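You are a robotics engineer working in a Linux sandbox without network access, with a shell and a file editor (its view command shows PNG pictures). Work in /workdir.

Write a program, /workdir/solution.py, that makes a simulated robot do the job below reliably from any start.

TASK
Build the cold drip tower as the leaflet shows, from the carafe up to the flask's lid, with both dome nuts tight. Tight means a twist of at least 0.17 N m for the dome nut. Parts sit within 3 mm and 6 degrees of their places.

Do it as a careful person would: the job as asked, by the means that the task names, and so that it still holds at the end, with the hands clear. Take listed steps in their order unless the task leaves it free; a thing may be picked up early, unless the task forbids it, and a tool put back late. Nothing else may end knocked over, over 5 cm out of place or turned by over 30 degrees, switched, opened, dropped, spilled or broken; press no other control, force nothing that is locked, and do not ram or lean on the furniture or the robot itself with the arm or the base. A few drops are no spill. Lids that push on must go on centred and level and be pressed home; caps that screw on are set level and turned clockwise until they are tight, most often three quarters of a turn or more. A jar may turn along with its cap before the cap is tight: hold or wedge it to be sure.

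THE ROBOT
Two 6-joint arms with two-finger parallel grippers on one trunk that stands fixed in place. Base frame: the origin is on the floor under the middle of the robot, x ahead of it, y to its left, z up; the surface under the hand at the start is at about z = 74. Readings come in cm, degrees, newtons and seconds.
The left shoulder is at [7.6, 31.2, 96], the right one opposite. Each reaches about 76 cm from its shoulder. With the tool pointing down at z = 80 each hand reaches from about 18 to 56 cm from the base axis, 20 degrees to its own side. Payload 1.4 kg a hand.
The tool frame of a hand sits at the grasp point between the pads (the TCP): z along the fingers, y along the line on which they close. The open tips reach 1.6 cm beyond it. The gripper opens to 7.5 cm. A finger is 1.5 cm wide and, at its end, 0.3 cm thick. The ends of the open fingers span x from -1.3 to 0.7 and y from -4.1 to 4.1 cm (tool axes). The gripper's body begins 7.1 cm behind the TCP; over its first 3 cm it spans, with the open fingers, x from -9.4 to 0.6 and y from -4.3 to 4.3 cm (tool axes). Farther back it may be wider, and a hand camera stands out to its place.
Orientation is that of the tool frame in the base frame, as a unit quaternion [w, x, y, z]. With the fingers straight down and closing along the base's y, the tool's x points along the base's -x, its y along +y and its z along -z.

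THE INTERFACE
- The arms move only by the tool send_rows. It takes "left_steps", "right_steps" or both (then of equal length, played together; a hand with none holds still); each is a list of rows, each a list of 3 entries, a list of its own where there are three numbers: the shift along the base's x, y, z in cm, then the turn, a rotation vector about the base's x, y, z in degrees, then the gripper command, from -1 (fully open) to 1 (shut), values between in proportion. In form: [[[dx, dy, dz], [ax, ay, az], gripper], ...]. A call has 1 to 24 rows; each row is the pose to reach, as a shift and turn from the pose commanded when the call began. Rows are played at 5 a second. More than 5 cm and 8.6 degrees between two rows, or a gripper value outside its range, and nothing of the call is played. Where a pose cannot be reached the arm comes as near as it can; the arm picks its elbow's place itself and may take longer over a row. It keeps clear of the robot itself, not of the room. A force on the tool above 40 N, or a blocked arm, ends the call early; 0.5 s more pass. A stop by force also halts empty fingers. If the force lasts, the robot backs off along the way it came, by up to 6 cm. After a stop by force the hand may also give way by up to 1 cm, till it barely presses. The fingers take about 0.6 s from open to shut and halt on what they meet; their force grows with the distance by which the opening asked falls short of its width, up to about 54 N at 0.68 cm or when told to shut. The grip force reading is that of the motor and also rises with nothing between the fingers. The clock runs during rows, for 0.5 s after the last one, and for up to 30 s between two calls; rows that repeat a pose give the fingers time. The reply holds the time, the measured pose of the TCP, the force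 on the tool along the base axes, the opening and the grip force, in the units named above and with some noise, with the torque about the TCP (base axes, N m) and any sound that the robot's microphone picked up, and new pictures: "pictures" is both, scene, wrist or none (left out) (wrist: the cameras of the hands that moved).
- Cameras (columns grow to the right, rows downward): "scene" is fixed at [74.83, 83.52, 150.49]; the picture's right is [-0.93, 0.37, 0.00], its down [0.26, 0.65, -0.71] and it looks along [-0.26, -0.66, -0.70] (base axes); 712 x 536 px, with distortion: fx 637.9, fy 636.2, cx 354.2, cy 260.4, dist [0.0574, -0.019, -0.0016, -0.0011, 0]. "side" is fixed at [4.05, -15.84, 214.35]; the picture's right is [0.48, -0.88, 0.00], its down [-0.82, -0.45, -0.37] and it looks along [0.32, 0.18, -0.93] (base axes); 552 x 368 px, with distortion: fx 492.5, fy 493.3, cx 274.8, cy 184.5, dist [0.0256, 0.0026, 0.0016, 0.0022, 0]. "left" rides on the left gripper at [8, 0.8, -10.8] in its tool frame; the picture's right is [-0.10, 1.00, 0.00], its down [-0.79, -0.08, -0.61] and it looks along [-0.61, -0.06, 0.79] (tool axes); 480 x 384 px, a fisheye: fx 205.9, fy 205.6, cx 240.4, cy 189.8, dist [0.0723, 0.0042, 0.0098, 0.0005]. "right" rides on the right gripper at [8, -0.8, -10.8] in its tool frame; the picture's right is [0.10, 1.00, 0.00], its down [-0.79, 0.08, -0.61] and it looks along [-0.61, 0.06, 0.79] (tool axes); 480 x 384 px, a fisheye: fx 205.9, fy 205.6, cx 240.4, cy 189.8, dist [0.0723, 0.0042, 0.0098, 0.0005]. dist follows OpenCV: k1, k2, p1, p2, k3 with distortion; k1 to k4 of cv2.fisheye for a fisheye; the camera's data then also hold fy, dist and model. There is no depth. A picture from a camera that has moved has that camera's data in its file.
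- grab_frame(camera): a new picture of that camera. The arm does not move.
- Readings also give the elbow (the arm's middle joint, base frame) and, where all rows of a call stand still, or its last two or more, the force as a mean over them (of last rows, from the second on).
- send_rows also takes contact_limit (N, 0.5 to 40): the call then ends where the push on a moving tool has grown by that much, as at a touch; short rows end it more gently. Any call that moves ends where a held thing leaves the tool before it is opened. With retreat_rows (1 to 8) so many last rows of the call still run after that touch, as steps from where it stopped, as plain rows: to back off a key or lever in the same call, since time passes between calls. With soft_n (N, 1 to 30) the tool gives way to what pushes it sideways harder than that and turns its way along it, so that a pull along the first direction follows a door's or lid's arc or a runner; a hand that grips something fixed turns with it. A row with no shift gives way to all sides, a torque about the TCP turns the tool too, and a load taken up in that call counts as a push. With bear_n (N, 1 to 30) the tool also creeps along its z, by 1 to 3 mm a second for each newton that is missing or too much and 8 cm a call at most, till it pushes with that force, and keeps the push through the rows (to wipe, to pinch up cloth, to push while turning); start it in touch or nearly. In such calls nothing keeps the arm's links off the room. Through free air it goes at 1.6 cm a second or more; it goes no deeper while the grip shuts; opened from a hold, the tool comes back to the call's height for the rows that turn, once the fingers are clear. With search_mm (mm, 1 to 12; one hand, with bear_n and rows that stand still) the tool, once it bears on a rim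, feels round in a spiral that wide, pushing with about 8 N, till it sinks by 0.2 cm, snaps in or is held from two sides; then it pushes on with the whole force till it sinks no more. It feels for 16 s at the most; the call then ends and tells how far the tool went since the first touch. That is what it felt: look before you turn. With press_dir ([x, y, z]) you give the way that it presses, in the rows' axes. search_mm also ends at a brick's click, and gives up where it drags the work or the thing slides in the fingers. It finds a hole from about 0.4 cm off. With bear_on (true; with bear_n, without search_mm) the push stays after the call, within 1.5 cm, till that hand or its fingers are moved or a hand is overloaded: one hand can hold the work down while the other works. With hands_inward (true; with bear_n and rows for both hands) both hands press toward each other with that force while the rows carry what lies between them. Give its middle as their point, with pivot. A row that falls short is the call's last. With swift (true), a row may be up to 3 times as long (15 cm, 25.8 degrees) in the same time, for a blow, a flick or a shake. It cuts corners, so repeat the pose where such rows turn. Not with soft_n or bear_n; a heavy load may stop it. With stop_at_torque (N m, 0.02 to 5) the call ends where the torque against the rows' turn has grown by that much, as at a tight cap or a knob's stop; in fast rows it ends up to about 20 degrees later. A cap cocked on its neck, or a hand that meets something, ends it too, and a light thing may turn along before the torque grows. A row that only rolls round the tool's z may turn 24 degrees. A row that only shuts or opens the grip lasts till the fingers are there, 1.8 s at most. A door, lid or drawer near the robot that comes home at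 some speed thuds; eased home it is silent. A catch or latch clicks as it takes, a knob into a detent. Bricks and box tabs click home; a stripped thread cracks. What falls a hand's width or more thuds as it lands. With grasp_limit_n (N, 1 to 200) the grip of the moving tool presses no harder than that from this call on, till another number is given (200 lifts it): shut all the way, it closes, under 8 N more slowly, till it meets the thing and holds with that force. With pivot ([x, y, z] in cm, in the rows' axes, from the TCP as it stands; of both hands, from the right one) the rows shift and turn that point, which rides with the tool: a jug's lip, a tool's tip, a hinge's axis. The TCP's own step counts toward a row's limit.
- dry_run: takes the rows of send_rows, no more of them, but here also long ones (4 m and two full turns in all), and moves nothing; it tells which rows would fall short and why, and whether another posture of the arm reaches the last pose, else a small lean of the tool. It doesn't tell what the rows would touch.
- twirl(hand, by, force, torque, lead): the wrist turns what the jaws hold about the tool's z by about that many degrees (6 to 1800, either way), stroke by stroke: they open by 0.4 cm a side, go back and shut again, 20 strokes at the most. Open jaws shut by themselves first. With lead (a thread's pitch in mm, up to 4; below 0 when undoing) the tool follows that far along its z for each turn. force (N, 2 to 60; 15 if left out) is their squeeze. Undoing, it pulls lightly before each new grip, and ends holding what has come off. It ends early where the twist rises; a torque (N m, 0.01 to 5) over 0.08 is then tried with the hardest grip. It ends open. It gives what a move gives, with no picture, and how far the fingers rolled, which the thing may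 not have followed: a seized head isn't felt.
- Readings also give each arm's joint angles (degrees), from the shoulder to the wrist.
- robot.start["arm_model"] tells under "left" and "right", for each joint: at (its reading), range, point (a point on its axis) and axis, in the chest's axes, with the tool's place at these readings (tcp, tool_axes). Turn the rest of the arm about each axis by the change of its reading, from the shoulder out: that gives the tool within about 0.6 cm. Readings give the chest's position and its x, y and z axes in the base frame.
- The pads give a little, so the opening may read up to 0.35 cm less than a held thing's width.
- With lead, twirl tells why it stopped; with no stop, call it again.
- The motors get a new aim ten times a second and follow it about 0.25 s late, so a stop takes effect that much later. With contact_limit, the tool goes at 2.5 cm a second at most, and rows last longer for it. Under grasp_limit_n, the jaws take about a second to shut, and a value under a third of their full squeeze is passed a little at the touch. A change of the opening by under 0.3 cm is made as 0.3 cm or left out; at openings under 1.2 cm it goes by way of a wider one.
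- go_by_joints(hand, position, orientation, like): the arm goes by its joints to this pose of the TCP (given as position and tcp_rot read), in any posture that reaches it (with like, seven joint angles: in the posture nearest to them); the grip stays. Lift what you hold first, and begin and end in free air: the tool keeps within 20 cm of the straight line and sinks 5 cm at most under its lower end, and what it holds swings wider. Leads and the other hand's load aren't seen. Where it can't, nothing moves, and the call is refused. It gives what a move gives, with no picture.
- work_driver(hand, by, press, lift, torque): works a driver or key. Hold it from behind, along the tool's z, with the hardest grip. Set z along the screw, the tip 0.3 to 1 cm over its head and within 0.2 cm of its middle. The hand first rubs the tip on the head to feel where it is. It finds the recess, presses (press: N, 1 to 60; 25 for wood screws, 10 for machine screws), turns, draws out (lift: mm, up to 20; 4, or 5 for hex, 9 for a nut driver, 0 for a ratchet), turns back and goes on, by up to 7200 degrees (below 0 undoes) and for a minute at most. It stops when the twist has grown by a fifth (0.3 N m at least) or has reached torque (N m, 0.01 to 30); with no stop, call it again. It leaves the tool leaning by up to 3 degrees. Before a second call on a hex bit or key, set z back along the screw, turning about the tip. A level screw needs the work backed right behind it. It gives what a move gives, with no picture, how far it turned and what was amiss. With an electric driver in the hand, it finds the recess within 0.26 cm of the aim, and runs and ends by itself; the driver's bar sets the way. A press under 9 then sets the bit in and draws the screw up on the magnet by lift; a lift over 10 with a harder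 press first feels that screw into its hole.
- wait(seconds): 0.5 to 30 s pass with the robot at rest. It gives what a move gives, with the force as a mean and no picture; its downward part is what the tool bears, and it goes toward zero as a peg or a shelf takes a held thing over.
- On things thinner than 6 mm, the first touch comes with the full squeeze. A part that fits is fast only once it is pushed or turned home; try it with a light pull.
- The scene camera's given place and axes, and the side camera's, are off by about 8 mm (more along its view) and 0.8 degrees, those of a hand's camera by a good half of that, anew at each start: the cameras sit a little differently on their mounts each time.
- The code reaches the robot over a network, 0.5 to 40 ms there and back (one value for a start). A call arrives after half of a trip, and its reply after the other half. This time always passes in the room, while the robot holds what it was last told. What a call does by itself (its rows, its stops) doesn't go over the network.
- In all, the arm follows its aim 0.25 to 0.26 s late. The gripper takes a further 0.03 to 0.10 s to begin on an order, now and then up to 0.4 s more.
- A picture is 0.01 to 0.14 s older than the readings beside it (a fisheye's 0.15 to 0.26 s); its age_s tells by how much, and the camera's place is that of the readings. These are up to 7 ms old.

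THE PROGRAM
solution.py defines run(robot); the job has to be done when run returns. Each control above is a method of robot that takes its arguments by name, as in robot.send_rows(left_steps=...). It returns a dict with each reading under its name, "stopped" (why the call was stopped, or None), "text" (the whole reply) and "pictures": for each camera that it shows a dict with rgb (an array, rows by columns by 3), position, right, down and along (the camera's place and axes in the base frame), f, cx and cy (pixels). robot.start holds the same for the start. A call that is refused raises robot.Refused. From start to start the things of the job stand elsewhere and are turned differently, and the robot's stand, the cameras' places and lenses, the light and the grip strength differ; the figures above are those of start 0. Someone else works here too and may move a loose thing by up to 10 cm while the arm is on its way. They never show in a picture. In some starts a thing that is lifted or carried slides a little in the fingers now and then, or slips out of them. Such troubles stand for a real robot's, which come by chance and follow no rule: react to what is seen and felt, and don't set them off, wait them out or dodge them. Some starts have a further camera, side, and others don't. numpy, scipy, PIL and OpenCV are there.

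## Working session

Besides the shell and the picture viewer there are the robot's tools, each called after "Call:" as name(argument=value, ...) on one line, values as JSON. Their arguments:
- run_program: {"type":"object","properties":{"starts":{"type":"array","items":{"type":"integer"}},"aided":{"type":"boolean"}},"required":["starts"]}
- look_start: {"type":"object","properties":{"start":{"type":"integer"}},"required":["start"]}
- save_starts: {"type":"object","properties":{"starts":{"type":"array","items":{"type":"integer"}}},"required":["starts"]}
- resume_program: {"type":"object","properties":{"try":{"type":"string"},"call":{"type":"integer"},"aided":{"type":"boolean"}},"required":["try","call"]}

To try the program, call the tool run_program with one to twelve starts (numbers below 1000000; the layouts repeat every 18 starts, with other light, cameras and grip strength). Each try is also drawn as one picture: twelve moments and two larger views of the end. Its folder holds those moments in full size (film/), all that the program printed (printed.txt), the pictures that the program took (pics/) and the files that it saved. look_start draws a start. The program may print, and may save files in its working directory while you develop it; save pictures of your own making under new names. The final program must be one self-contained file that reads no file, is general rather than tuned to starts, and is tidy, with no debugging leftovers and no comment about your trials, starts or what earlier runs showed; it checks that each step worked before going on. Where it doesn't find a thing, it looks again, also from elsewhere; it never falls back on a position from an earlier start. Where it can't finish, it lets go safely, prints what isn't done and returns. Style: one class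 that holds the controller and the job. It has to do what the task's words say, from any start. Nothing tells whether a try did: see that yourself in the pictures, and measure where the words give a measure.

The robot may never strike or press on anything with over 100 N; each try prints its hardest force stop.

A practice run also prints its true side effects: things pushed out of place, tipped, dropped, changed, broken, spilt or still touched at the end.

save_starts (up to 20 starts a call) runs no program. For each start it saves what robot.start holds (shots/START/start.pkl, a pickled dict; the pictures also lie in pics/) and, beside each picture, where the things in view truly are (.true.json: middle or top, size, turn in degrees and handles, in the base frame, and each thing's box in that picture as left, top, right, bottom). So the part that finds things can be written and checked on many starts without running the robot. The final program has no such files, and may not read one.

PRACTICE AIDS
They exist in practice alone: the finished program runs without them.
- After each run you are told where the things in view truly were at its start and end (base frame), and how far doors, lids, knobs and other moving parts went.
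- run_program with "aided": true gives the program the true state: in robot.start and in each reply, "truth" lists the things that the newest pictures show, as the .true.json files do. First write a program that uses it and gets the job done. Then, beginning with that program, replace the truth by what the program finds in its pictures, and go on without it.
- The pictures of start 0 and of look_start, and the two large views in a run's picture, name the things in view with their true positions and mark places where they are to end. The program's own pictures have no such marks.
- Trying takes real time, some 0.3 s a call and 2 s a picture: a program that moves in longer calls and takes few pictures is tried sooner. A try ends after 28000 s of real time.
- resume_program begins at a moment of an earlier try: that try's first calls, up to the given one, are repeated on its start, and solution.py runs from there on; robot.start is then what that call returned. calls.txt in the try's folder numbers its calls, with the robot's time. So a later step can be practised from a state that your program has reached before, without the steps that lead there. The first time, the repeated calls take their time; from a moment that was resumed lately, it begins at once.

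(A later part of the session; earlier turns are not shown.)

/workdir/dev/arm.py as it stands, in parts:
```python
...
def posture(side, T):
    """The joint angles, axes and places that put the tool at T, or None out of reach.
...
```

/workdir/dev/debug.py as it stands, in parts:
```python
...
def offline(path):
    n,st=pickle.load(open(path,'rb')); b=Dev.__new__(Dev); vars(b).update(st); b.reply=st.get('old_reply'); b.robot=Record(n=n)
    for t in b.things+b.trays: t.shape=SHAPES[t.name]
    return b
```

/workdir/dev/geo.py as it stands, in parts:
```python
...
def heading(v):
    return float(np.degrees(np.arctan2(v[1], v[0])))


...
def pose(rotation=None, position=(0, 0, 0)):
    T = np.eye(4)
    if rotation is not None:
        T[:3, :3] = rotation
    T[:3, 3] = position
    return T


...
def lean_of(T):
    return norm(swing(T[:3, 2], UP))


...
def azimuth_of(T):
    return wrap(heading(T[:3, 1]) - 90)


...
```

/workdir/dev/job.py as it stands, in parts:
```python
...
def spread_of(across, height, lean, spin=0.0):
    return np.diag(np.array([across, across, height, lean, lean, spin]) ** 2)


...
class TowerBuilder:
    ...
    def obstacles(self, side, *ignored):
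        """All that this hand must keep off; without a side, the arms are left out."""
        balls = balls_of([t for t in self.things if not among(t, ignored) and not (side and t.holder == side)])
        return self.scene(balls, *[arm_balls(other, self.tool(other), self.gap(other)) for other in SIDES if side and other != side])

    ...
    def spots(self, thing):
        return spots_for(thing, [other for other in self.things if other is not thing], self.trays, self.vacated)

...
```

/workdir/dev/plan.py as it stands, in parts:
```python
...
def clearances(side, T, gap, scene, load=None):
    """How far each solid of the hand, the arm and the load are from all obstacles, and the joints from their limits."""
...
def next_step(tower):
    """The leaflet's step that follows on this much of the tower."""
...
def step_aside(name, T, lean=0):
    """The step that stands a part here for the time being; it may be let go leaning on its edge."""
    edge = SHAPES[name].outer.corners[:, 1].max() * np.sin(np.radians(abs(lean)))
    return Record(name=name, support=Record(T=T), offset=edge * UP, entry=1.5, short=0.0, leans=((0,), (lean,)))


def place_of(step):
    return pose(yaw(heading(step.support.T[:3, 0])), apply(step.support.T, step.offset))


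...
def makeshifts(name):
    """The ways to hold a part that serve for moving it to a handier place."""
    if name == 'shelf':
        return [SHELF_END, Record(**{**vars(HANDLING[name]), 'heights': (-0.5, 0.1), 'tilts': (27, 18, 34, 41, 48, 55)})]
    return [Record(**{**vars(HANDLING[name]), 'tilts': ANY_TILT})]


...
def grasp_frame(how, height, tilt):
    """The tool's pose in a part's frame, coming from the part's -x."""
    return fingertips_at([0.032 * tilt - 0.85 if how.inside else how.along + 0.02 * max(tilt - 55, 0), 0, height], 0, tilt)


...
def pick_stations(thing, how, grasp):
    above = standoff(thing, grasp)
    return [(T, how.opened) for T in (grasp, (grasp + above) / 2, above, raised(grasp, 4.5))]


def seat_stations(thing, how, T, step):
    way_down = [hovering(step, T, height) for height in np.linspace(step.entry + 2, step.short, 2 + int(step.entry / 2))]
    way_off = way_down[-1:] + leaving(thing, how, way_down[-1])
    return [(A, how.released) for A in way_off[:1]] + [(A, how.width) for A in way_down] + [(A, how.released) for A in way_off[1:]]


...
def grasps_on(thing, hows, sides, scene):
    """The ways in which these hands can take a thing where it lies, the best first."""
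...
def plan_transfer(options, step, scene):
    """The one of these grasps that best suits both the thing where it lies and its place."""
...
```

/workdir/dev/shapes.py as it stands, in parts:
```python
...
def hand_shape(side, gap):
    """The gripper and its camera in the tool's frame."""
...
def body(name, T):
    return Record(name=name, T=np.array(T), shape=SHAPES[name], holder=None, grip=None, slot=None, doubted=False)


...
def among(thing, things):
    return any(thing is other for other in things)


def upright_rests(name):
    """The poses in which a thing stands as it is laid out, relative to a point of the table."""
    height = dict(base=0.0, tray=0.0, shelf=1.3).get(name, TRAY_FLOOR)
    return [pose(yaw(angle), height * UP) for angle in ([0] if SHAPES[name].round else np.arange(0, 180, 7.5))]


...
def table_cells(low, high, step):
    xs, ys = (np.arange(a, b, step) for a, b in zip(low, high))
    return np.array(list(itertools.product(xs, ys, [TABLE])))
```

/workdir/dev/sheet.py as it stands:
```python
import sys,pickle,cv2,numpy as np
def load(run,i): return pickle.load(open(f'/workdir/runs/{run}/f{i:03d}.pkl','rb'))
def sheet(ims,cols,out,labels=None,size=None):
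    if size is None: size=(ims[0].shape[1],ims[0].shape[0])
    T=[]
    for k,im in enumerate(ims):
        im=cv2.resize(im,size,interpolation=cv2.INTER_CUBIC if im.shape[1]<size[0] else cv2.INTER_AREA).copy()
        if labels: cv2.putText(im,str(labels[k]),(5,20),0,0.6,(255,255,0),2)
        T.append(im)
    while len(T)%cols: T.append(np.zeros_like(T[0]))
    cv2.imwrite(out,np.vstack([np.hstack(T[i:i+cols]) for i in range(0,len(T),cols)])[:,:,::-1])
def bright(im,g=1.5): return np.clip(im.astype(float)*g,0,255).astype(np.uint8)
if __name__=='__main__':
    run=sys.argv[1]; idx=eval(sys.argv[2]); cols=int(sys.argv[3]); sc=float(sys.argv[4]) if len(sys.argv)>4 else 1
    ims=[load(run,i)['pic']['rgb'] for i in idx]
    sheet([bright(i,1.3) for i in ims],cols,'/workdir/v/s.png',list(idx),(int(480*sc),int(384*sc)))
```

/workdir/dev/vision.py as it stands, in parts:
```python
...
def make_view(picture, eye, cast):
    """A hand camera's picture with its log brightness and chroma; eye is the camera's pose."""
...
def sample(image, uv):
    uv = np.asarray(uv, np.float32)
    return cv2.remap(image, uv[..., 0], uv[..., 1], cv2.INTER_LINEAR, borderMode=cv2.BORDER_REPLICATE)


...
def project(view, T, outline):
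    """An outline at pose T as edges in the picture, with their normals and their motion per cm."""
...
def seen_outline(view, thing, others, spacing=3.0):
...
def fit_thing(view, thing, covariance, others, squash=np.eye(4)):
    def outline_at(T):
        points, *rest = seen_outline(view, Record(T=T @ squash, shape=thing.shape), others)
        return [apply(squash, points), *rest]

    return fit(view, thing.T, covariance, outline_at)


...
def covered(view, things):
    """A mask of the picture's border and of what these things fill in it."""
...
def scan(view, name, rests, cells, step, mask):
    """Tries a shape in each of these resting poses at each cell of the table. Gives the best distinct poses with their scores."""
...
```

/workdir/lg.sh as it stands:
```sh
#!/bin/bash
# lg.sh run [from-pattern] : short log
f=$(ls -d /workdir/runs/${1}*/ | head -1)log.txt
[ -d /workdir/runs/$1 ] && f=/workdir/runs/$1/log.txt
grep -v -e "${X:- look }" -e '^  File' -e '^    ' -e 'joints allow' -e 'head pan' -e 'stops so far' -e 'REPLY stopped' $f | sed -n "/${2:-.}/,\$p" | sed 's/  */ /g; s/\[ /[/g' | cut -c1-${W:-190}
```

```bash
cd /workdir; X=xxxx W=260 ./lg.sh 047_start16 | head -24; cd dev; cat > q1.py <<'E'
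from debug import *
b=offline('/workdir/runs/047_start16/state_t1.pkl')
for t in b.things+b.trays: print(t.name,t.T[:3,3],'%.0f %.0f'%(heading(t.T[:3,0]),lean_of(t.T)))
b=offline('/workdir/runs/047_start13/state_t1.pkl')
t=[t for t in b.things if t.name=='shelf' and not among(t,b.tower)][0]; print(t.T.round(2)); scene=b.obstacles(None,t)
for tl in (46,52,58,62):
  for sp in SPINS[::24]:
    T=t.T@sp@grasp_frame(SHELF_END,.4,tl)
    for A,g in pick_stations(t,SHELF_END,T):
        if posture('right',A): gaps,m=clearances('right',A,g,scene); print(tl,gaps.round(1),round(m,1))
O=grasps_on(t,makeshifts('shelf'),SIDES,scene); print([(180-lean_of(o.grasp),o.picking) for o in O])
step=next_step(b.tower)
for T in b.spots(t): print(T[:3,3],'%.0f'%heading(T[:3,0]),[round(plan_transfer(O[:12],step_aside('shelf',T,l),scene).worst,2) for l in (0,12,24)],plan_transfer(grasps_on(body('shelf',T),[HANDLING['shelf']],SIDES,scene),step,scene).worst)
E
OMP_NUM_THREADS=1 python3 q1.py
```

```text
[3 4s] f0 find l ['base'] base:0.83/0.8/220 base err[0.44 -0.52 0. ] lean 0.0/0
[3 4s] f1 find l ['tray'] tray:0.99/0.8/42 tray [34.63 37.87] 93
[4 4s] f1 find r ['tray'] tray:0.66/0.9/36 tray [29.19 -24.26] 88
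[6 8s] f2 look l base:0.92/0.7/213 
[6 8s] f3 find l ['flask', 'beaker', 'carafe'] flas:0.91/0.6/76 beak:0.87/0.7/67 cara:0.93/0.8/50 flask err[0.12 -0.13 0.05] lean 0.0/0 | beaker err[0.16 -0.12 -0.01] lean 0.0/0 | carafe err[0.24 -0.11 -0.03] lean 0.1/0
[6 8s] f3 find l ['dish', 'collar', 'filter'] dish:1.00/0.8/52 filt:1.00/1.0/44 dish err[0.1 -0. 0.05] lean 0.0/0 | filter err[0.27 0.03 0.04] lean 0.1/0
[6 8s] f3 find l ['seal'] seal:1.00/1.0/43 seal err[0.25 0.01 0.03] lean 0.0/0
[6 8s] f3 find l ['lid'] lid:0.85/1.0/73 lid err[0.1 0.01 0.04] lean 0.1/0
[8 11s] f3 look r base:0.91/0.8/127 
[8 11s] f4 find r ['shelf', 'shelf'] shel:0.91/0.9/111 shel:0.93/0.9/116 shelf err[0.36 -0.11 -0.36] lean 1.5/2 | shelf err[0.16 -0.08 -0.27] lean 20.2/19
[8 11s] f4 find r ['spacer', 'spacer'] spac:0.98/0.9/50 spac:1.00/0.8/48 spacer err[0.02 -0.13 0.05] lean 0.1/0 | spacer err[0.01 -0.07 0.04] lean 0.2/0
[8 11s] f4 find r ['valve'] valv:0.85/0.9/47 valve err[0.07 -0.06 -0.01] lean 0.1/0
[8 11s] f4 find r ['nut', 'nut'] nut:1.00/0.9/38 nut:0.90/0.9/40 nut err[0.18 0.06 -0.02] lean 0.0/0 | nut err[0.07 -0.04 -0.02] lean 0.0/0
[10 16s] f4 look r shel:0.99/1.0/150 spac:0.95/0.5/57 spac:0.98/0.7/60 shel:0.98/1.0/136 
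[10 16s] f5 find r ['collar'] coll:0.63/0.9/40 collar err[29.03 -75.52 -0.41] lean 0.0/0
[10 16s] == saved survey
[10 16s] base moved False [40. 7.83 74.01]
[10 16s] == saved 0
[10 16s] pick carafe left az -3 tilt 45 worst 1.0 [43.06 48.22 74.39]
[12 24s] f5 look l beak:0.93/0.8/142 flas:0.86/0.8/99 cara:0.91/0.8/145 err[0.15 0.09 -0.02] lean 0.1/0
[12 24s] TRUTH elsewhere collar [33.4, 46.6, 75.5] tilt 0 yaw -87.0
[14 25s] f6 look l filt:0.91/0.9/34 beak:0.93/0.7/108 flas:0.94/0.7/106 cara:0.91/0.6/94 err[0.21 0.17 0. ] lean 0.2/0
[20 32s] f7 look l filt:0.83/1.0/60 beak:0.88/0.7/131 flas:0.83/0.8/98 cara*:0.83/0.6/103 err[0.27 0.12 0.03] lean 1.2/1
[20 32s] gap 5.76 grip moved [-0.08 0. -0.18 -0.24 0.73 0.04]
base [39.92  7.88 74.05] -47 0
flask [43.78 30.08 74.35] -3 0
beaker [43.43 38.57 74.37] 12 0
carafe [39.99  7.99 75.58] 73 1
dish [34.34 29.58 74.23] -5 0
filter [33.85 38.17 74.44] 16 0
seal [24.22 42.22 74.4 ] 40 0
lid [24.62 33.24 74.46] 6 0
shelf [ 47.39 -17.1   75.23] 86 1
shelf [ 37.97 -26.48  75.37] 87 20
spacer [ 27.65 -34.06  74.4 ] -10 0
spacer [ 28.24 -14.02  74.4 ] 36 0
valve [ 26.41 -23.99  74.38] 20 0
nut [ 22.46 -16.29  74.41] 40 0
nut [ 22.02 -31.36  74.4 ] -5 0
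collar [ 62.31 -28.76  74.  ] -2 0
tray [34.45 38.16 74.  ] 92 0
tray [ 29.27 -24.18  74.  ] 88 0
[[ 0.44 -0.9   0.05 70.46]
 [ 0.89  0.44  0.1  -2.91]
 [-0.11  0.    0.99 75.  ]
 [ 0.    0.    0.    1.  ]]
58 [0.9 1.8 2.2 3.5 3.2 3.5 3.4 4.1 6.1 1.9 0.6 9.  9. ] 7.4
58 [1.9 2.5 3.1 4.4 3.9 4.3 4.2 4.9 6.9 2.7 1.3 9.  9. ] 7.1
58 [2.5 2.9 3.8 5.2 4.7 5.  5.  5.7 7.7 3.4 2.1 9.  9. ] 6.7
58 [4.1 4.5 5.4 6.4 6.4 6.4 6.6 7.3 9.3 4.8 3.5 9.  9. ] 6.4
62 [ 1.   1.8  2.2  3.4  2.9  3.4  3.1  3.8  5.8  1.3 -0.   9.   9. ] 10.3
62 [1.7 2.3 2.9 4.3 3.7 4.2 4.  4.6 6.7 2.2 0.8 9.  9. ] 10.0
62 [2.7 2.9 3.9 5.1 4.7 5.  4.8 5.4 7.5 2.9 1.5 9.  9. ] 9.7
62 [4.4 4.2 5.5 6.2 6.4 6.4 6.4 7.  9.1 4.3 2.9 9.  9. ] 9.6
[(58.00000000014386, np.float64(0.3070910214615087)), (58.00000000014386, np.float64(0.5897972905310308))]
[ 55.97 -17.95  75.54] 87 [np.float64(-0.29), -9.0, -9.0] 0.6000000000000001
[ 55.97 -17.95  75.54] 75 [np.float64(-0.28), np.float64(-0.35), np.float64(-0.24)] 0.6000000000000001
[ 55.97 -17.95  75.54] 99 [-9.0, -9.0, -9.0] 0.6000000000000001
[ 55.97 -17.95  75.54] 63 [np.float64(-0.26), np.float64(-0.34), np.float64(-4.32)] 0.6000000000000001
[ 55.97 -17.95  75.54] 111 [-9.0, -9.0, -9.0] 0.6000000000000001
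[ 64.56 -18.4   75.54] 87 [-9.0, -9.0, -9.0] 0.6000000000000001
[ 64.56 -18.4   75.54] 99 [-9.0, -9.0, -9.0] 0.6000000000000001
[ 64.56 -18.4   75.54] 75 [np.float64(-0.28), -9.0, -9.0] 0.6000000000000001
[ 64.56 -18.4   75.54] 111 [-9.0, -9.0, np.float64(-1.18)] 0.6000000000000001
[ 64.56 -18.4   75.54] 63 [np.float64(-0.26), np.float64(-0.34), -9.0] 0.6000000000000001
```

```bash
cd /workdir/dev; cat >> q1.py <<'E'
o=O[1]; S=b.spots(t)[3]; st=step_aside('shelf',S)
for sp in SPINS[::24]:
  T=place_of(st)@sp@o.grasp; print(azimuth_of(T),T[:3,3])
  for A,g in seat_stations(t,o.how,T,st):
     if posture('right',A): gaps,m=clearances('right',A,g,scene); print(gaps.round(1),round(m,1))
E
OMP_NUM_THREADS=1 python3 q1.py | tail -9; python3 - <<'E'
import pickle,cv2,numpy as np
a=pickle.load(open('/workdir/runs/047_start16/f002.pkl','rb'))['pic']['rgb']; b=pickle.load(open('/workdir/runs/047_start16/f004.pkl','rb'))['pic']['rgb']
cv2.imwrite('/workdir/v/s.png',cv2.resize(np.hstack([a[::-1,::-1,::-1],b[::-1,::-1,::-1]]),None,fx=1.6,fy=1.6,interpolation=cv2.INTER_CUBIC))
E
```

```text
[ 64.56 -18.4   75.54] 111 [-9.0, -9.0, np.float64(-1.18)] 0.6000000000000001
[ 64.56 -18.4   75.54] 63 [np.float64(-0.26), np.float64(-0.34), -9.0] 0.6000000000000001
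62.98895123964627 [ 52.22 -25.31  77.35]
[ 1.5  1.5  3.   2.6  3.1  2.2  3.3  3.9  4.7  1.6 -0.2  2.8  9. ] 34.6
[3.3 3.3 5.9 4.6 5.7 4.2 5.  5.6 4.7 4.4 2.8 2.8 9. ] 34.6
[ 1.5  1.5  3.   3.   3.1  2.6  3.3  3.9  4.7  1.6 -0.2  2.8  9. ] 34.6
[2.4 2.5 3.9 3.  3.9 2.5 4.  4.2 4.7 2.6 0.8 2.8 9. ] 34.6
[ 1.6  2.5  2.6  3.   5.   3.9  4.   3.5 -0.3 -0.6 -2.3 -2.7  9. ] 31.6
-117.01104876035373 [ 59.73 -10.58  77.35]
```

View /workdir/v/s.png

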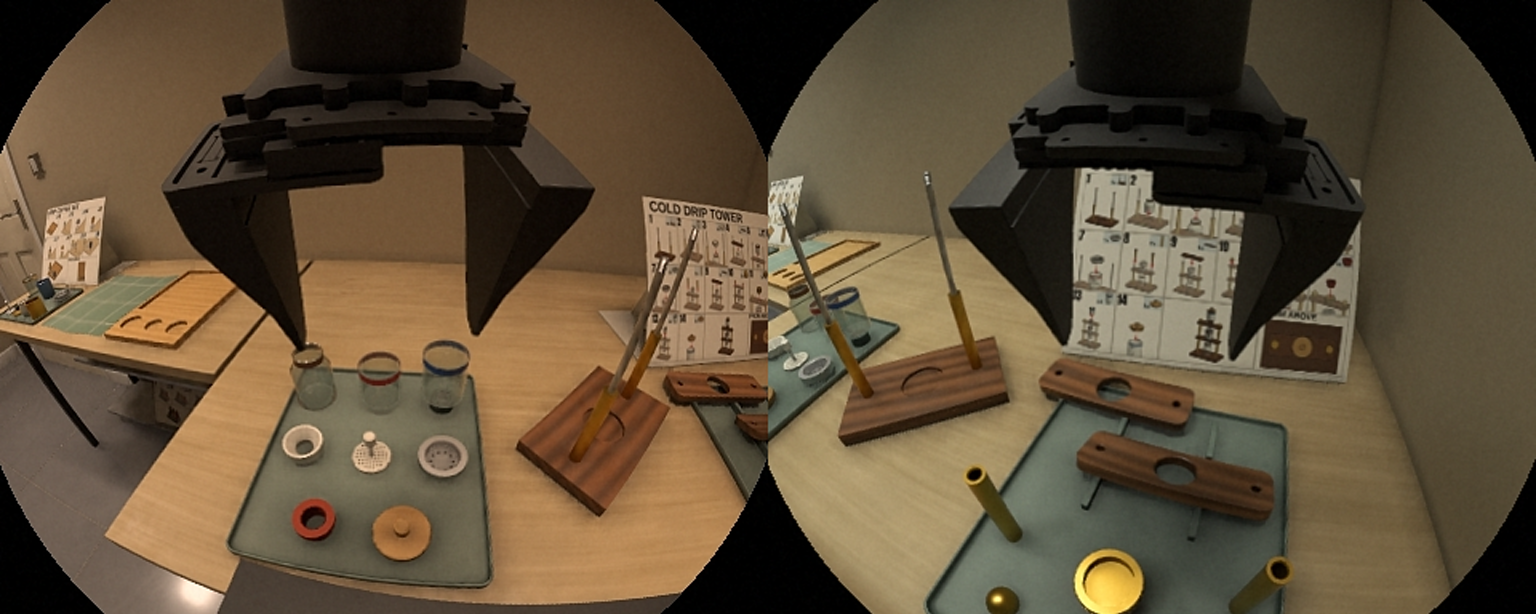

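```bash
cd /workdir/dev; cat dv.py | head -60; cat > q2.py <<'E'
from debug import *
f=pickle.load(open('/workdir/runs/047_start16/f002.pkl','rb'))
view=make_view(f['pic'],f['eye'],f['cast'])
tr=[t for t in f['things'] if t[0]=='tray'][0][1]
blockers=[body(n,T) for n,T,h in f['things'] if n!='tray']+[Record(T=f['tools'][h],shape=hand_shape(h,7.5)) for h in SIDES]
mask=covered(view,blockers); c=tr[:3,3]+[3,0,0]
for name in ('collar','dish'):
  for sc,T,rest in scan(view,name,upright_rests(name),table_cells(c[:2]-20,c[:2]+20,.55),.55,mask):
    r=fit_thing(view,body(name,T),spread_of(.33,.2,1.5),blockers); print(name,'%.2f'%sc,T[:3,3],r and '%.2f %.2f %.0f'%(r.share,r.tint,r.count))
r=fit_thing(view,body('collar',pose(None,[33.5,46.5,74.4])),spread_of(.33,.2,1.5),blockers); print(r.share,r.tint,r.count,r.T[:3,3])
e=project(view,r.T,seen_outline(view,body('collar',r.T),[])); t=sample(view.tone,(e.uv-1.5*e.normal)[None])[0]; print(np.percentile(t,[10,50,90],axis=0))
E
OMP_NUM_THREADS=1 python3 q2.py
```

```text
# dev helpers for vision
import sys,pickle,json,time,glob
sys.path.insert(0,'/workdir/dev')
from vision import *
from sheet import load,sheet,bright
np.set_printoptions(precision=2,suppress=True,linewidth=180)
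NAMES={'drip tower base':'base','small carafe':'carafe','drip collar':'collar','tower shelf':'shelf','spacer tube':'spacer','grounds beaker':'beaker','stem filter':'filter','spreader dish':'dish','drip valve':'valve','flask seal':'seal','water flask':'flask','flask lid':'lid','dome nut':'nut'}
def read_pose(r,h):
    q=r[h+'_tcp_rot']; return pose(Rotation.from_quat([q[1],q[2],q[3],q[0]]).as_matrix(),r[h+'_position'])
def nominal_mount(h):
    s=1 if h=='left' else -1
    R=np.array([[-0.0995*s,0.995,0],[-0.7882,-0.0788*s,-0.6103],[-0.6073,-0.0607*s,0.7922]]).T
    u,_,vt=np.linalg.svd(R); return pose(u@vt,[8,0.8*s,-10.8])
def truth_bodies(truth):
    B=[]
    for t in [t for t in truth if t['name'] in NAMES]:
        b=body(NAMES[t['name']],pose(yaw(t['yaw']),np.array(t['centre'])-[0,0,t['size'][2]/2])); b.tilt=t['tilt']
        if t['tilt']==0: b.T[2,3]=t['foot_top_z'][0]
        B.append(b)
    return B
def frame_view(f,mount=None,cast=(0,0)):
    h=f['cam']; T=read_pose(f['read'],h); M=inverse(T)@camera_pose(f['pic'])
    v=make_view(f['pic'],T@(M if mount is None else mount),cast); v.read=T; v.hand=h; v.given=M; v.gap=f['read'][h+'_finger_gap']
    v.mount=M if mount is None else mount
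    return v
def hand_body(v): return Record(name='hand',T=v.eye@inverse(v.mount),shape=hand_shape(v.hand,round(v.gap,1)))
def start_frames(s):
    d=pickle.load(open(f'/workdir/shots/{s}/start.pkl','rb'))
    tr={}
    for c in ('scene','side','left','right'):
        try:
            for t in json.load(open(f'/workdir/shots/{s}/pics/000_{c}.true.json'))['things']: tr[(t['name'],tuple(t['centre']))]=t
        except FileNotFoundError: pass
    return [dict(cam=h,pic=d['pictures'][h],read=d,truth=list(tr.values())) for h in ('left','right')]
def overlay(v,bodies,sc=2,gain=None,others=None,crop=None,flip=False):
    g=gain or 150/np.percentile(v.rgb,80)
    im=cv2.resize(np.clip(v.rgb*g,0,255).astype(np.uint8),None,fx=sc,fy=sc,interpolation=cv2.INTER_CUBIC)
    for b in bodies:
        ol=seen_outline(v,b,[o for o in (bodies if others is None else others) if o is not b])
        if not len(ol[0]): continue
        e=project(v,b.T,ol)
        o,c=find_edges(v,e,2)
        for uv,oo,cc in zip(e.uv,o,c):
            p=np.round(((uv+.5)*sc-.5)*16).astype(int)
            cv2.circle(im,tuple(int(x) for x in p),int(8+2*sc),(0,255,0) if abs(oo)<1 and cc>.25 else (255,0,255),-1,cv2.LINE_AA,4)
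    if crop is not None:
        (x,y),r=crop; im=cv2.getRectSubPix(im,(int(2*r*sc),int(2*r*sc)),(float((x+.5)*sc-.5),float((y+.5)*sc-.5)))
    return im[::-1,::-1].copy() if flip else im
def locate_cam(v,B,sp=np.array([.35,.35,.35,3,3,3])):
    """camera pose from true bodies: fits the whole scene as one outline in the tool's frame"""
    tool=v.eye@inverse(v.mount); hb=hand_body(v); eye0=v.eye.copy()
    O=pose(None,tool[:3,3])
    def ol(T):
        M=T@inverse(O); cols=[]
        Bs=[Record(name=b.name,T=M@b.T,shape=b.shape) for b in B]
        for b,b0 in zip(Bs,B):
            o=seen_outline(v,b,[x for x in Bs if x is not b]+[hb]); L=inverse(O)@b0.T
            cols.append([apply(L,o[0]),o[1]@L[:3,:3].T,o[2]@L[:3,:3].T,o[3],o[4]])
        return [np.concatenate(c) for c in zip(*cols)]
    r=fit(v,O,np.diag(sp**2),ol)
collar 0.42 [50.06 38.97 74.4 ] 0.59 0.74 52
collar 0.41 [50.06 51.62 74.4 ] 0.80 0.65 48
collar 0.39 [51.16 52.72 74.4 ] 0.66 0.84 46
collar 0.38 [33.01 37.87 74.4 ] 0.65 0.54 49
collar 0.38 [24.21 42.27 74.4 ] 0.52 0.37 53
dish 0.46 [34.11 29.62 74.4 ] 1.00 0.79 52
dish 0.43 [33.56 46.67 74.4 ] 0.63 0.89 49
dish 0.37 [53.36 29.07 74.4 ] 0.41 0.57 58
dish 0.36 [50.06 40.07 74.4 ] 0.63 0.47 59
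dish 0.36 [24.21 42.27 74.4 ] 0.45 0.61 57
0.9148936170212766 0.5399680919392607 47.0 [33.46 46.39 74.36]
[[ 4.52 -0.17  0.18]
 [ 5.2  -0.15  0.25]
 [ 5.32 -0.12  0.26]]
```

```bash
cd /workdir; X=xxxx W=230 ./lg.sh 047_start4 'saved 8' | head -40; grep -n -E 'CUT|carry|base moved' runs/047_start*/log.txt | cut -c1-250
```

```text
[358 442s] == saved 8
[358 442s] pick shelf right az -4 tilt 27 worst 0.6 [54.42 -20.92 75.27]
[361 449s] f174 look r shel:0.90/0.9/258 err[0.13 -0.72 -0.03] lean 8.9/9
[364 451s] f175 look r shel:0.93/0.9/250 err[0.12 -0.68 -0.03] lean 8.9/9
[369 460s] CUT stopped in row 1 (right hand): the force on the tool passed its limit at 40 N (the readings are from after the stop); the commanded pose is now the measured one
[374 470s] f176 look r shel*:0.42/0.7/262? err[-1.72 -0.59 0. ] lean 9.9/3
[375 472s] let go
[377 476s] TROUBLE RuntimeError('the shelf is not in the hand as it should be') pick:509 < fetch:556 < add_part:764 < persist:854
[377 476s] == saved t2
[377 476s] FIND AGAIN shelf [54.23 -20.9 75.93]
[380 479s] f177 look r base:0.94/0.8/92 shel:0.94/0.8/54 beak:0.96/0.9/20 spac:0.98/0.9/52 
[380 479s] TRUTH elsewhere shelf [56.5, -20.1, 75.7] tilt 9 yaw 121.0
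[380 479s] pick shelf right az 3 tilt 24 worst 1.2 [55.98 -21.23 76.05]
[382 482s] f178 look r shel:0.87/0.9/250 err[0. -0.86 0.33] lean 8.6/9
[385 484s] f179 look r shel:0.93/0.9/247 err[0.03 -0.8 0.26] lean 8.6/9
[390 494s] f180 look r shel*:0.94/0.8/235 err[0.07 -0.71 0.15] lean 9.2/10
[390 494s] gap 2.26 grip moved [0. 0.04 -0.06 -0.21 0.07 0.27]
[390 494s] seat shelf
[393 500s] f181 look r shel:0.92/0.7/96 spac:1.00/0.9/84 beak:0.87/0.8/38 spac:1.00/0.9/74 base:0.89/0.8/64 shel*:0.89/0.8/235 err[0.17 -0.59 0.09] lean 9.7/10
[394 500s] f182 look l shel:0.90/0.8/71 spac:0.93/0.8/46 beak:0.90/0.8/33 spac:1.00/0.8/42 base:0.87/0.8/93 shel*:0.87/0.9/123 err[0.18 -0.58 0.09] lean 9.7/10
[394 500s] miss [-0.45 1.03 -4.78 -8.95 -3.74 -0.05] true [0.47 -1.08 4.8 ] 10 F [2.1, 1.7, 1.2] lag [-0.37 -0.05 0.47] gap 2.26
[396 502s] f183 look r shel:0.93/0.7/102 spac:0.95/0.9/90 beak:0.85/0.9/42 spac:0.99/0.9/78 base:0.88/0.7/36 shel*:0.93/0.8/235 err[0.18 -0.59 0.16] lean 10.0/10
[397 502s] f184 look l shel:0.85/0.8/70 spac:0.96/0.9/46 beak:0.93/0.8/34 spac:1.00/0.8/42 base:0.84/0.7/71 shel*:0.88/0.9/124 err[0.18 -0.56 0.14] lean 10.0/10
[397 502s] miss [-0.14 0.01 -3.33 -9.08 -4.28 -0.07] true [0.17 -0.08 3.3 ] 10 F [2.8, 1.4, 0.6] lag [-0.16 0.04 0.54] gap 2.26
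[399 503s] f185 look r shel:0.88/0.8/106 spac:0.96/0.9/90 beak:0.86/0.8/42 spac:0.99/0.9/78 base:0.91/0.7/38 shel*:0.88/0.8/235 err[0.14 -0.61 0.1 ] lean 7.7/8
[400 503s] f186 look l shel:0.87/0.8/70 spac:0.93/0.8/46 beak:0.95/0.8/34 spac:1.00/0.8/42 base:0.78/0.7/64 shel*:0.89/0.9/123 err[0.15 -0.6 0.09] lean 7.8/8
[400 503s] miss [-0.03 -0.03 -3.18 -7.39 -2.35 0.39] true [0.07 0.02 3.2 ] 8 F [1.8, 1.7, 0.1] lag [-0.2 0.01 0.47] gap 2.26
[402 505s] f187 look r shel:0.88/0.7/110 spac:0.98/0.9/91 beak:0.88/0.8/41 spac:0.97/0.9/78 base:0.94/0.6/52 shel*:0.86/0.8/235 err[0.23 -0.63 0.1 ] lean 4.4/4
[403 505s] f188 look l shel:0.90/0.8/69 spac:0.96/0.9/46 beak:0.94/0.8/34 spac:0.97/0.8/42 base:0.85/0.8/59 shel*:0.93/0.9/120 err[0.22 -0.62 0.09] lean 4.5/4
[403 505s] miss [0.08 0.02 -2.17 -4.37 -0.9 0.04] true [-0.13 0.02 2.2 ] 4 F [0.7, 0.4, 0.2] lag [-0.1 0.05 0.04] gap 2.26
[405 506s] f189 look r shel:0.91/0.8/110 spac:0.90/0.8/92 beak:0.87/0.8/42 spac:0.96/0.9/78 base:0.88/0.6/51 shel*:0.87/0.8/235 err[0.22 -0.63 0.09] lean 4.4/4
[406 506s] f190 look l shel:0.91/0.8/69 spac:0.96/0.9/46 beak:0.94/0.8/34 spac:0.97/0.8/42 base:0.84/0.8/59 shel*:0.93/0.9/120 err[0.22 -0.62 0.09] lean 4.5/4
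[406 506s] miss [0.09 0.02 -2.17 -4.41 -0.89 0.06] true [-0.13 0.02 2.2 ] 4 F [1.2, 0.6, 0.6] lag [-0.11 0.04 0. ] gap 2.29
[406 506s] wiggle (3.0, 0.25)
[408 510s] f191 look r shel:0.89/0.7/115 spac:0.90/0.9/83 beak:0.87/0.8/45 spac:1.00/0.9/70 base:0.85/0.7/65 shel*:0.86/0.8/233 err[0.2 -0.69 0.17] lean 4.3/4
[409 510s] f192 look l shel:0.85/0.8/70 spac:0.93/0.9/40 beak:0.94/0.8/34 spac:1.00/0.8/35 base:0.89/0.8/68 shel*:0.92/0.9/119 err[0.19 -0.65 0.14] lean 4.3/4
[409 510s] miss [0.13 0.06 -1.12 -3.77 -2.12 -0. ] true [-0.13 0.02 1.1 ] 4 F [1.5, 1.0, -1.8] lag [-0.45 -0.34 0.22] gap 2.29
[411 512s] f193 look r shel:0.85/0.7/112 spac:0.97/0.8/77 beak:0.86/0.8/44 spac:0.97/0.9/66 base:0.89/0.7/115 shel*:0.90/0.8/220 err[0.14 -0.63 0.13] lean 0.5/1
[412 512s] f194 look l shel:0.89/0.8/70 spac:0.92/0.9/36 beak:0.94/0.8/34 spac:0.97/0.8/33 base:0.81/0.8/86 shel*:0.88/0.9/114 err[0.15 -0.63 0.14] lean 0.6/1
[412 512s] miss [0.05 0.07 -0.22 -0.41 0.39 -0.01] true [-0.03 0.02 0.2 ] 1 F [0.5, 0.8, -0.3] lag [-0.05 -0.01 -0.05] gap 2.29
runs/047_start0/log.txt:19:[21 58s]  carry [52.87 10.31 74.04] -18 ([52.6, 10.1, 87.8], -18.0, 0, 74.0) (array([-0.14,  0.04, -0.21,  0.5 ,  0.48, -0.02]), [5.4, -1.6, -4.9]) (array([ 0.14, -0.04, -0.52, -0.17,  0.39, -0.05]), [-6.2, -3.6, -5.6])
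runs/047_start0/log.txt:20:[24 65s]  carry [40.97  6.98 74.04] -89 ([40.2, 6.3, 87.9], -83.0, 1, 74.0) (array([ 0.37,  0.72, -2.22,  3.14,  4.27,  2.21]), [-0.7, -0.7, -0.3]) (array([-0.16, -0.03, -0.69, -1.08,  1.79,  1.53]), [5.2, -0.9, -4.7])
runs/047_start0/log.txt:21:[26 66s]  carry [39.82  7.   74.04] -87 ([39.5, 6.5, 88.3], -84.0, 3, 73.9) (array([-0.02,  0.36, -2.4 ,  3.3 ,  4.9 ,  1.4 ]), [2.6, -2.2, -2.9]) (array([ 0.02, -0.37, -1.22, -1.33,  3.9 ,  0.97]), [3.9, -2.4, -2.6])
runs/047_start0/log.txt:22:[28 68s]  carry [40.59  6.35 74.04] -87 ([40.0, 6.1, 87.9], -83.0, 0, 74.0) (array([-0.02,  0.33, -2.09,  2.23,  4.09,  0.77]), [2.9, -2.5, 1.8]) (array([ 0.02, -0.34, -0.36, -0.75,  1.22,  0.88]), [1.1, -0.5, 0.9])
runs/047_start0/log.txt:23:[30 71s] base moved True [40.59  6.35 74.04]
runs/047_start0/log.txt:29:[33 74s] base moved False [40.39  6.4  74.  ]
runs/047_start13/log.txt:23:[25 43s]  carry [51.41 12.41 74.04] 92 ([50.9, 12.1, 87.8], 92.0, 0, 74.0) (array([-0.  ,  0.1 , -0.49,  0.14,  0.56, -0.08]), [1.1, 1.4, -5.8]) (array([ 0.  , -0.1 , -0.35,  0.09,  0.59, -0.02]), [-4.2, -3.2, -4.5])
runs/047_start13/log.txt:24:[27 46s]  carry [44.98  9.15 74.04] 90 ([45.0, 8.8, 88.2], 90.0, 3, 73.9) (array([-0.01,  0.25, -0.92,  0.41,  2.42,  0.16]), [1.9, -0.1, -3.2]) (array([-0.02, -0.27, -0.77, -0.24,  2.95, -0.26]), [4.6, 3.9, -8.7])
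runs/047_start13/log.txt:25:[29 48s]  carry [43.96  8.88 74.04] 91 ([43.9, 8.5, 88.1], 90.0, 3, 73.9) (array([-0.  ,  0.23, -0.81,  0.39,  2.12,  0.13]), [2.2, -0.8, -4.0]) (array([ 0.  , -0.24, -0.74, -0.09,  2.98, -0.45]), [4.4, 3.6, -8.8])
runs/047_start13/log.txt:26:[31 49s]  carry [44.23  8.92 74.04] 90 ([44.1, 8.6, 88.0], 90.0, 2, 74.0) (array([ 0.  ,  0.06, -0.53,  0.45,  1.37, -0.  ]), [-1.3, -0.8, 0.2]) (array([ 0.  , -0.06, -0.37,  0.02,  1.98, -0.26]), [2.0, 2.8, -0.9])
runs/047_start13/log.txt:27:[33 52s] base moved True [44.23  8.92 74.04]
runs/047_start13/log.txt:33:[36 56s] base moved False [44.47  8.9  74.  ]
runs/047_start16/log.txt:17:[10 16s] base moved False [40.    7.83 74.01]
runs/047_start4/log.txt:21:[24 61s]  carry [43.34  3.95 74.24] 84 ([43.1, 4.6, 87.8], 84.0, 0, 74.0) (array([ 0.02,  0.15, -0.36,  0.5 ,  0.69,  0.16]), [-2.1, 1.5, -2.5]) (array([-0.02, -0.15, -0.2 , -0.46,  0.32, -0.12]), [-0.9, -1.8, -5.0])
runs/047_start4/log.txt:22:[27 68s]  carry [39.07  3.26 74.24] 13 ([38.6, 3.8, 87.8], 23.0, 0, 74.0) (array([ 0.44, -0.1 , -0.52,  0.86,  1.05, -0.09]), [-2.5, 5.8, -2.5]) (array([-0.28,  0.48, -0.26, -0.26,  1.57,  2.68]), [-0.1, -6.1, -3.5])
runs/047_start4/log.txt:23:[29 70s]  carry [38.52  2.94 74.24] 10 ([38.2, 3.5, 88.0], 19.0, 2, 74.0) (array([ 0.17,  0.02, -0.78,  1.23,  1.65, -0.64]), [1.8, 1.1, -1.6]) (array([-0.18, -0.01, -0.45, -0.34,  2.05,  1.87]), [2.8, -1.5, -3.3])
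runs/047_start4/log.txt:24:[31 71s]  carry [38.69  2.76 74.24] 11 ([38.3, 3.4, 87.9], 18.0, 1, 74.0) (array([ 0.16,  0.02, -0.48,  1.14,  0.89, -0.14]), [-1.3, 0.6, 0.2]) (array([-0.16, -0.03, -0.22,  0.03,  0.85,  1.29]), [-2.6, -5.3, 1.9])
runs/047_start4/log.txt:25:[33 74s] base moved True [38.69  2.76 74.24]
runs/047_start4/log.txt:31:[36 78s] base moved False [38.63  2.21 74.01]
runs/047_start4/log.txt:311:[369 460s] CUT stopped in row 1 (right hand): the force on the tool passed its limit at 40 N (the readings are from after the stop); the commanded pose is now the measured one
```

```bash
cd /workdir; sed -n 363,377p runs/047_start4/calls.txt | cut -c1-260; cd dev; python3 show.py 047_start4 all 0 175 176 178 >/dev/null 2>&1; cat show.py
```

```text
363 451.0 s send_rows
364 451.0 s grab_frame
365 452.2 s send_rows
366 453.1 s send_rows
367 454.0 s send_rows
368 459.6 s send_rows
369 460.3 s send_rows
370 461.2 s send_rows
371 466.7 s send_rows
372 467.6 s send_rows
373 469.6 s send_rows
374 469.6 s grab_frame
375 472.2 s send_rows
376 473.4 s send_rows
377 475.7 s send_rows
# show.py run name half frames...   : patches round a thing with the estimated outlines (top row: bare)
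from dv import *
import glob
def frame(run,i):
    d=sorted(glob.glob(f'/workdir/runs/{run}*'))[0]; f=pickle.load(open(f'{d}/f{i:03d}.pkl','rb'))
    v=make_view(f['pic'],f['eye'],f['cast']); v.side=f['cam']; v.f_=f
    v.B=[body(n,T) for n,T,h in f['things'] if n!='tray']
    for b,(n,T,h) in zip(v.B,[t for t in f['things'] if t[0]!='tray']): b.holder=h
    v.H=[Record(T=T,shape=hand_shape(h,round(float(np.clip(f['read'][h+'_finger_gap'],0,7.5)),1))) for h,T in f['tools'].items()]
    return v
if __name__=='__main__':
    run,name,half=sys.argv[1],sys.argv[2],float(sys.argv[3]); cols=[]
    ids=list(map(int,sys.argv[4:])); n=min(440,1760//len(ids))
    for i in ids:
        v=frame(run,i)
        if name=='all':
            cols.append(overlay(v,v.B,2 if len(ids)<3 else 1,others=v.B+v.H,flip=True)); continue
        b=max([b for b in v.B if b.name==name.rstrip('-')],key=lambda b:b.T[2,3]*(-1 if name[-1]=='-' else 1))
        a=patch(v,b,half,b.shape.height/2,n,dots=False); c=patch(v,b,half,b.shape.height/2,n,others=v.B+v.H)
        cv2.putText(a,f'f{i} {v.side}',(3,14),0,.5,(255,255,0)); cols.append(np.vstack([a,c]))
    if name=='all' and len(cols)>3:
        cols+=[cols[0]*0]*(-len(cols)%3); cols=[np.vstack([np.hstack(cols[k:k+3]) for k in range(0,len(cols),3)])]
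    cv2.imwrite('/workdir/v/s.png',np.hstack(cols)[...,::-1])
```

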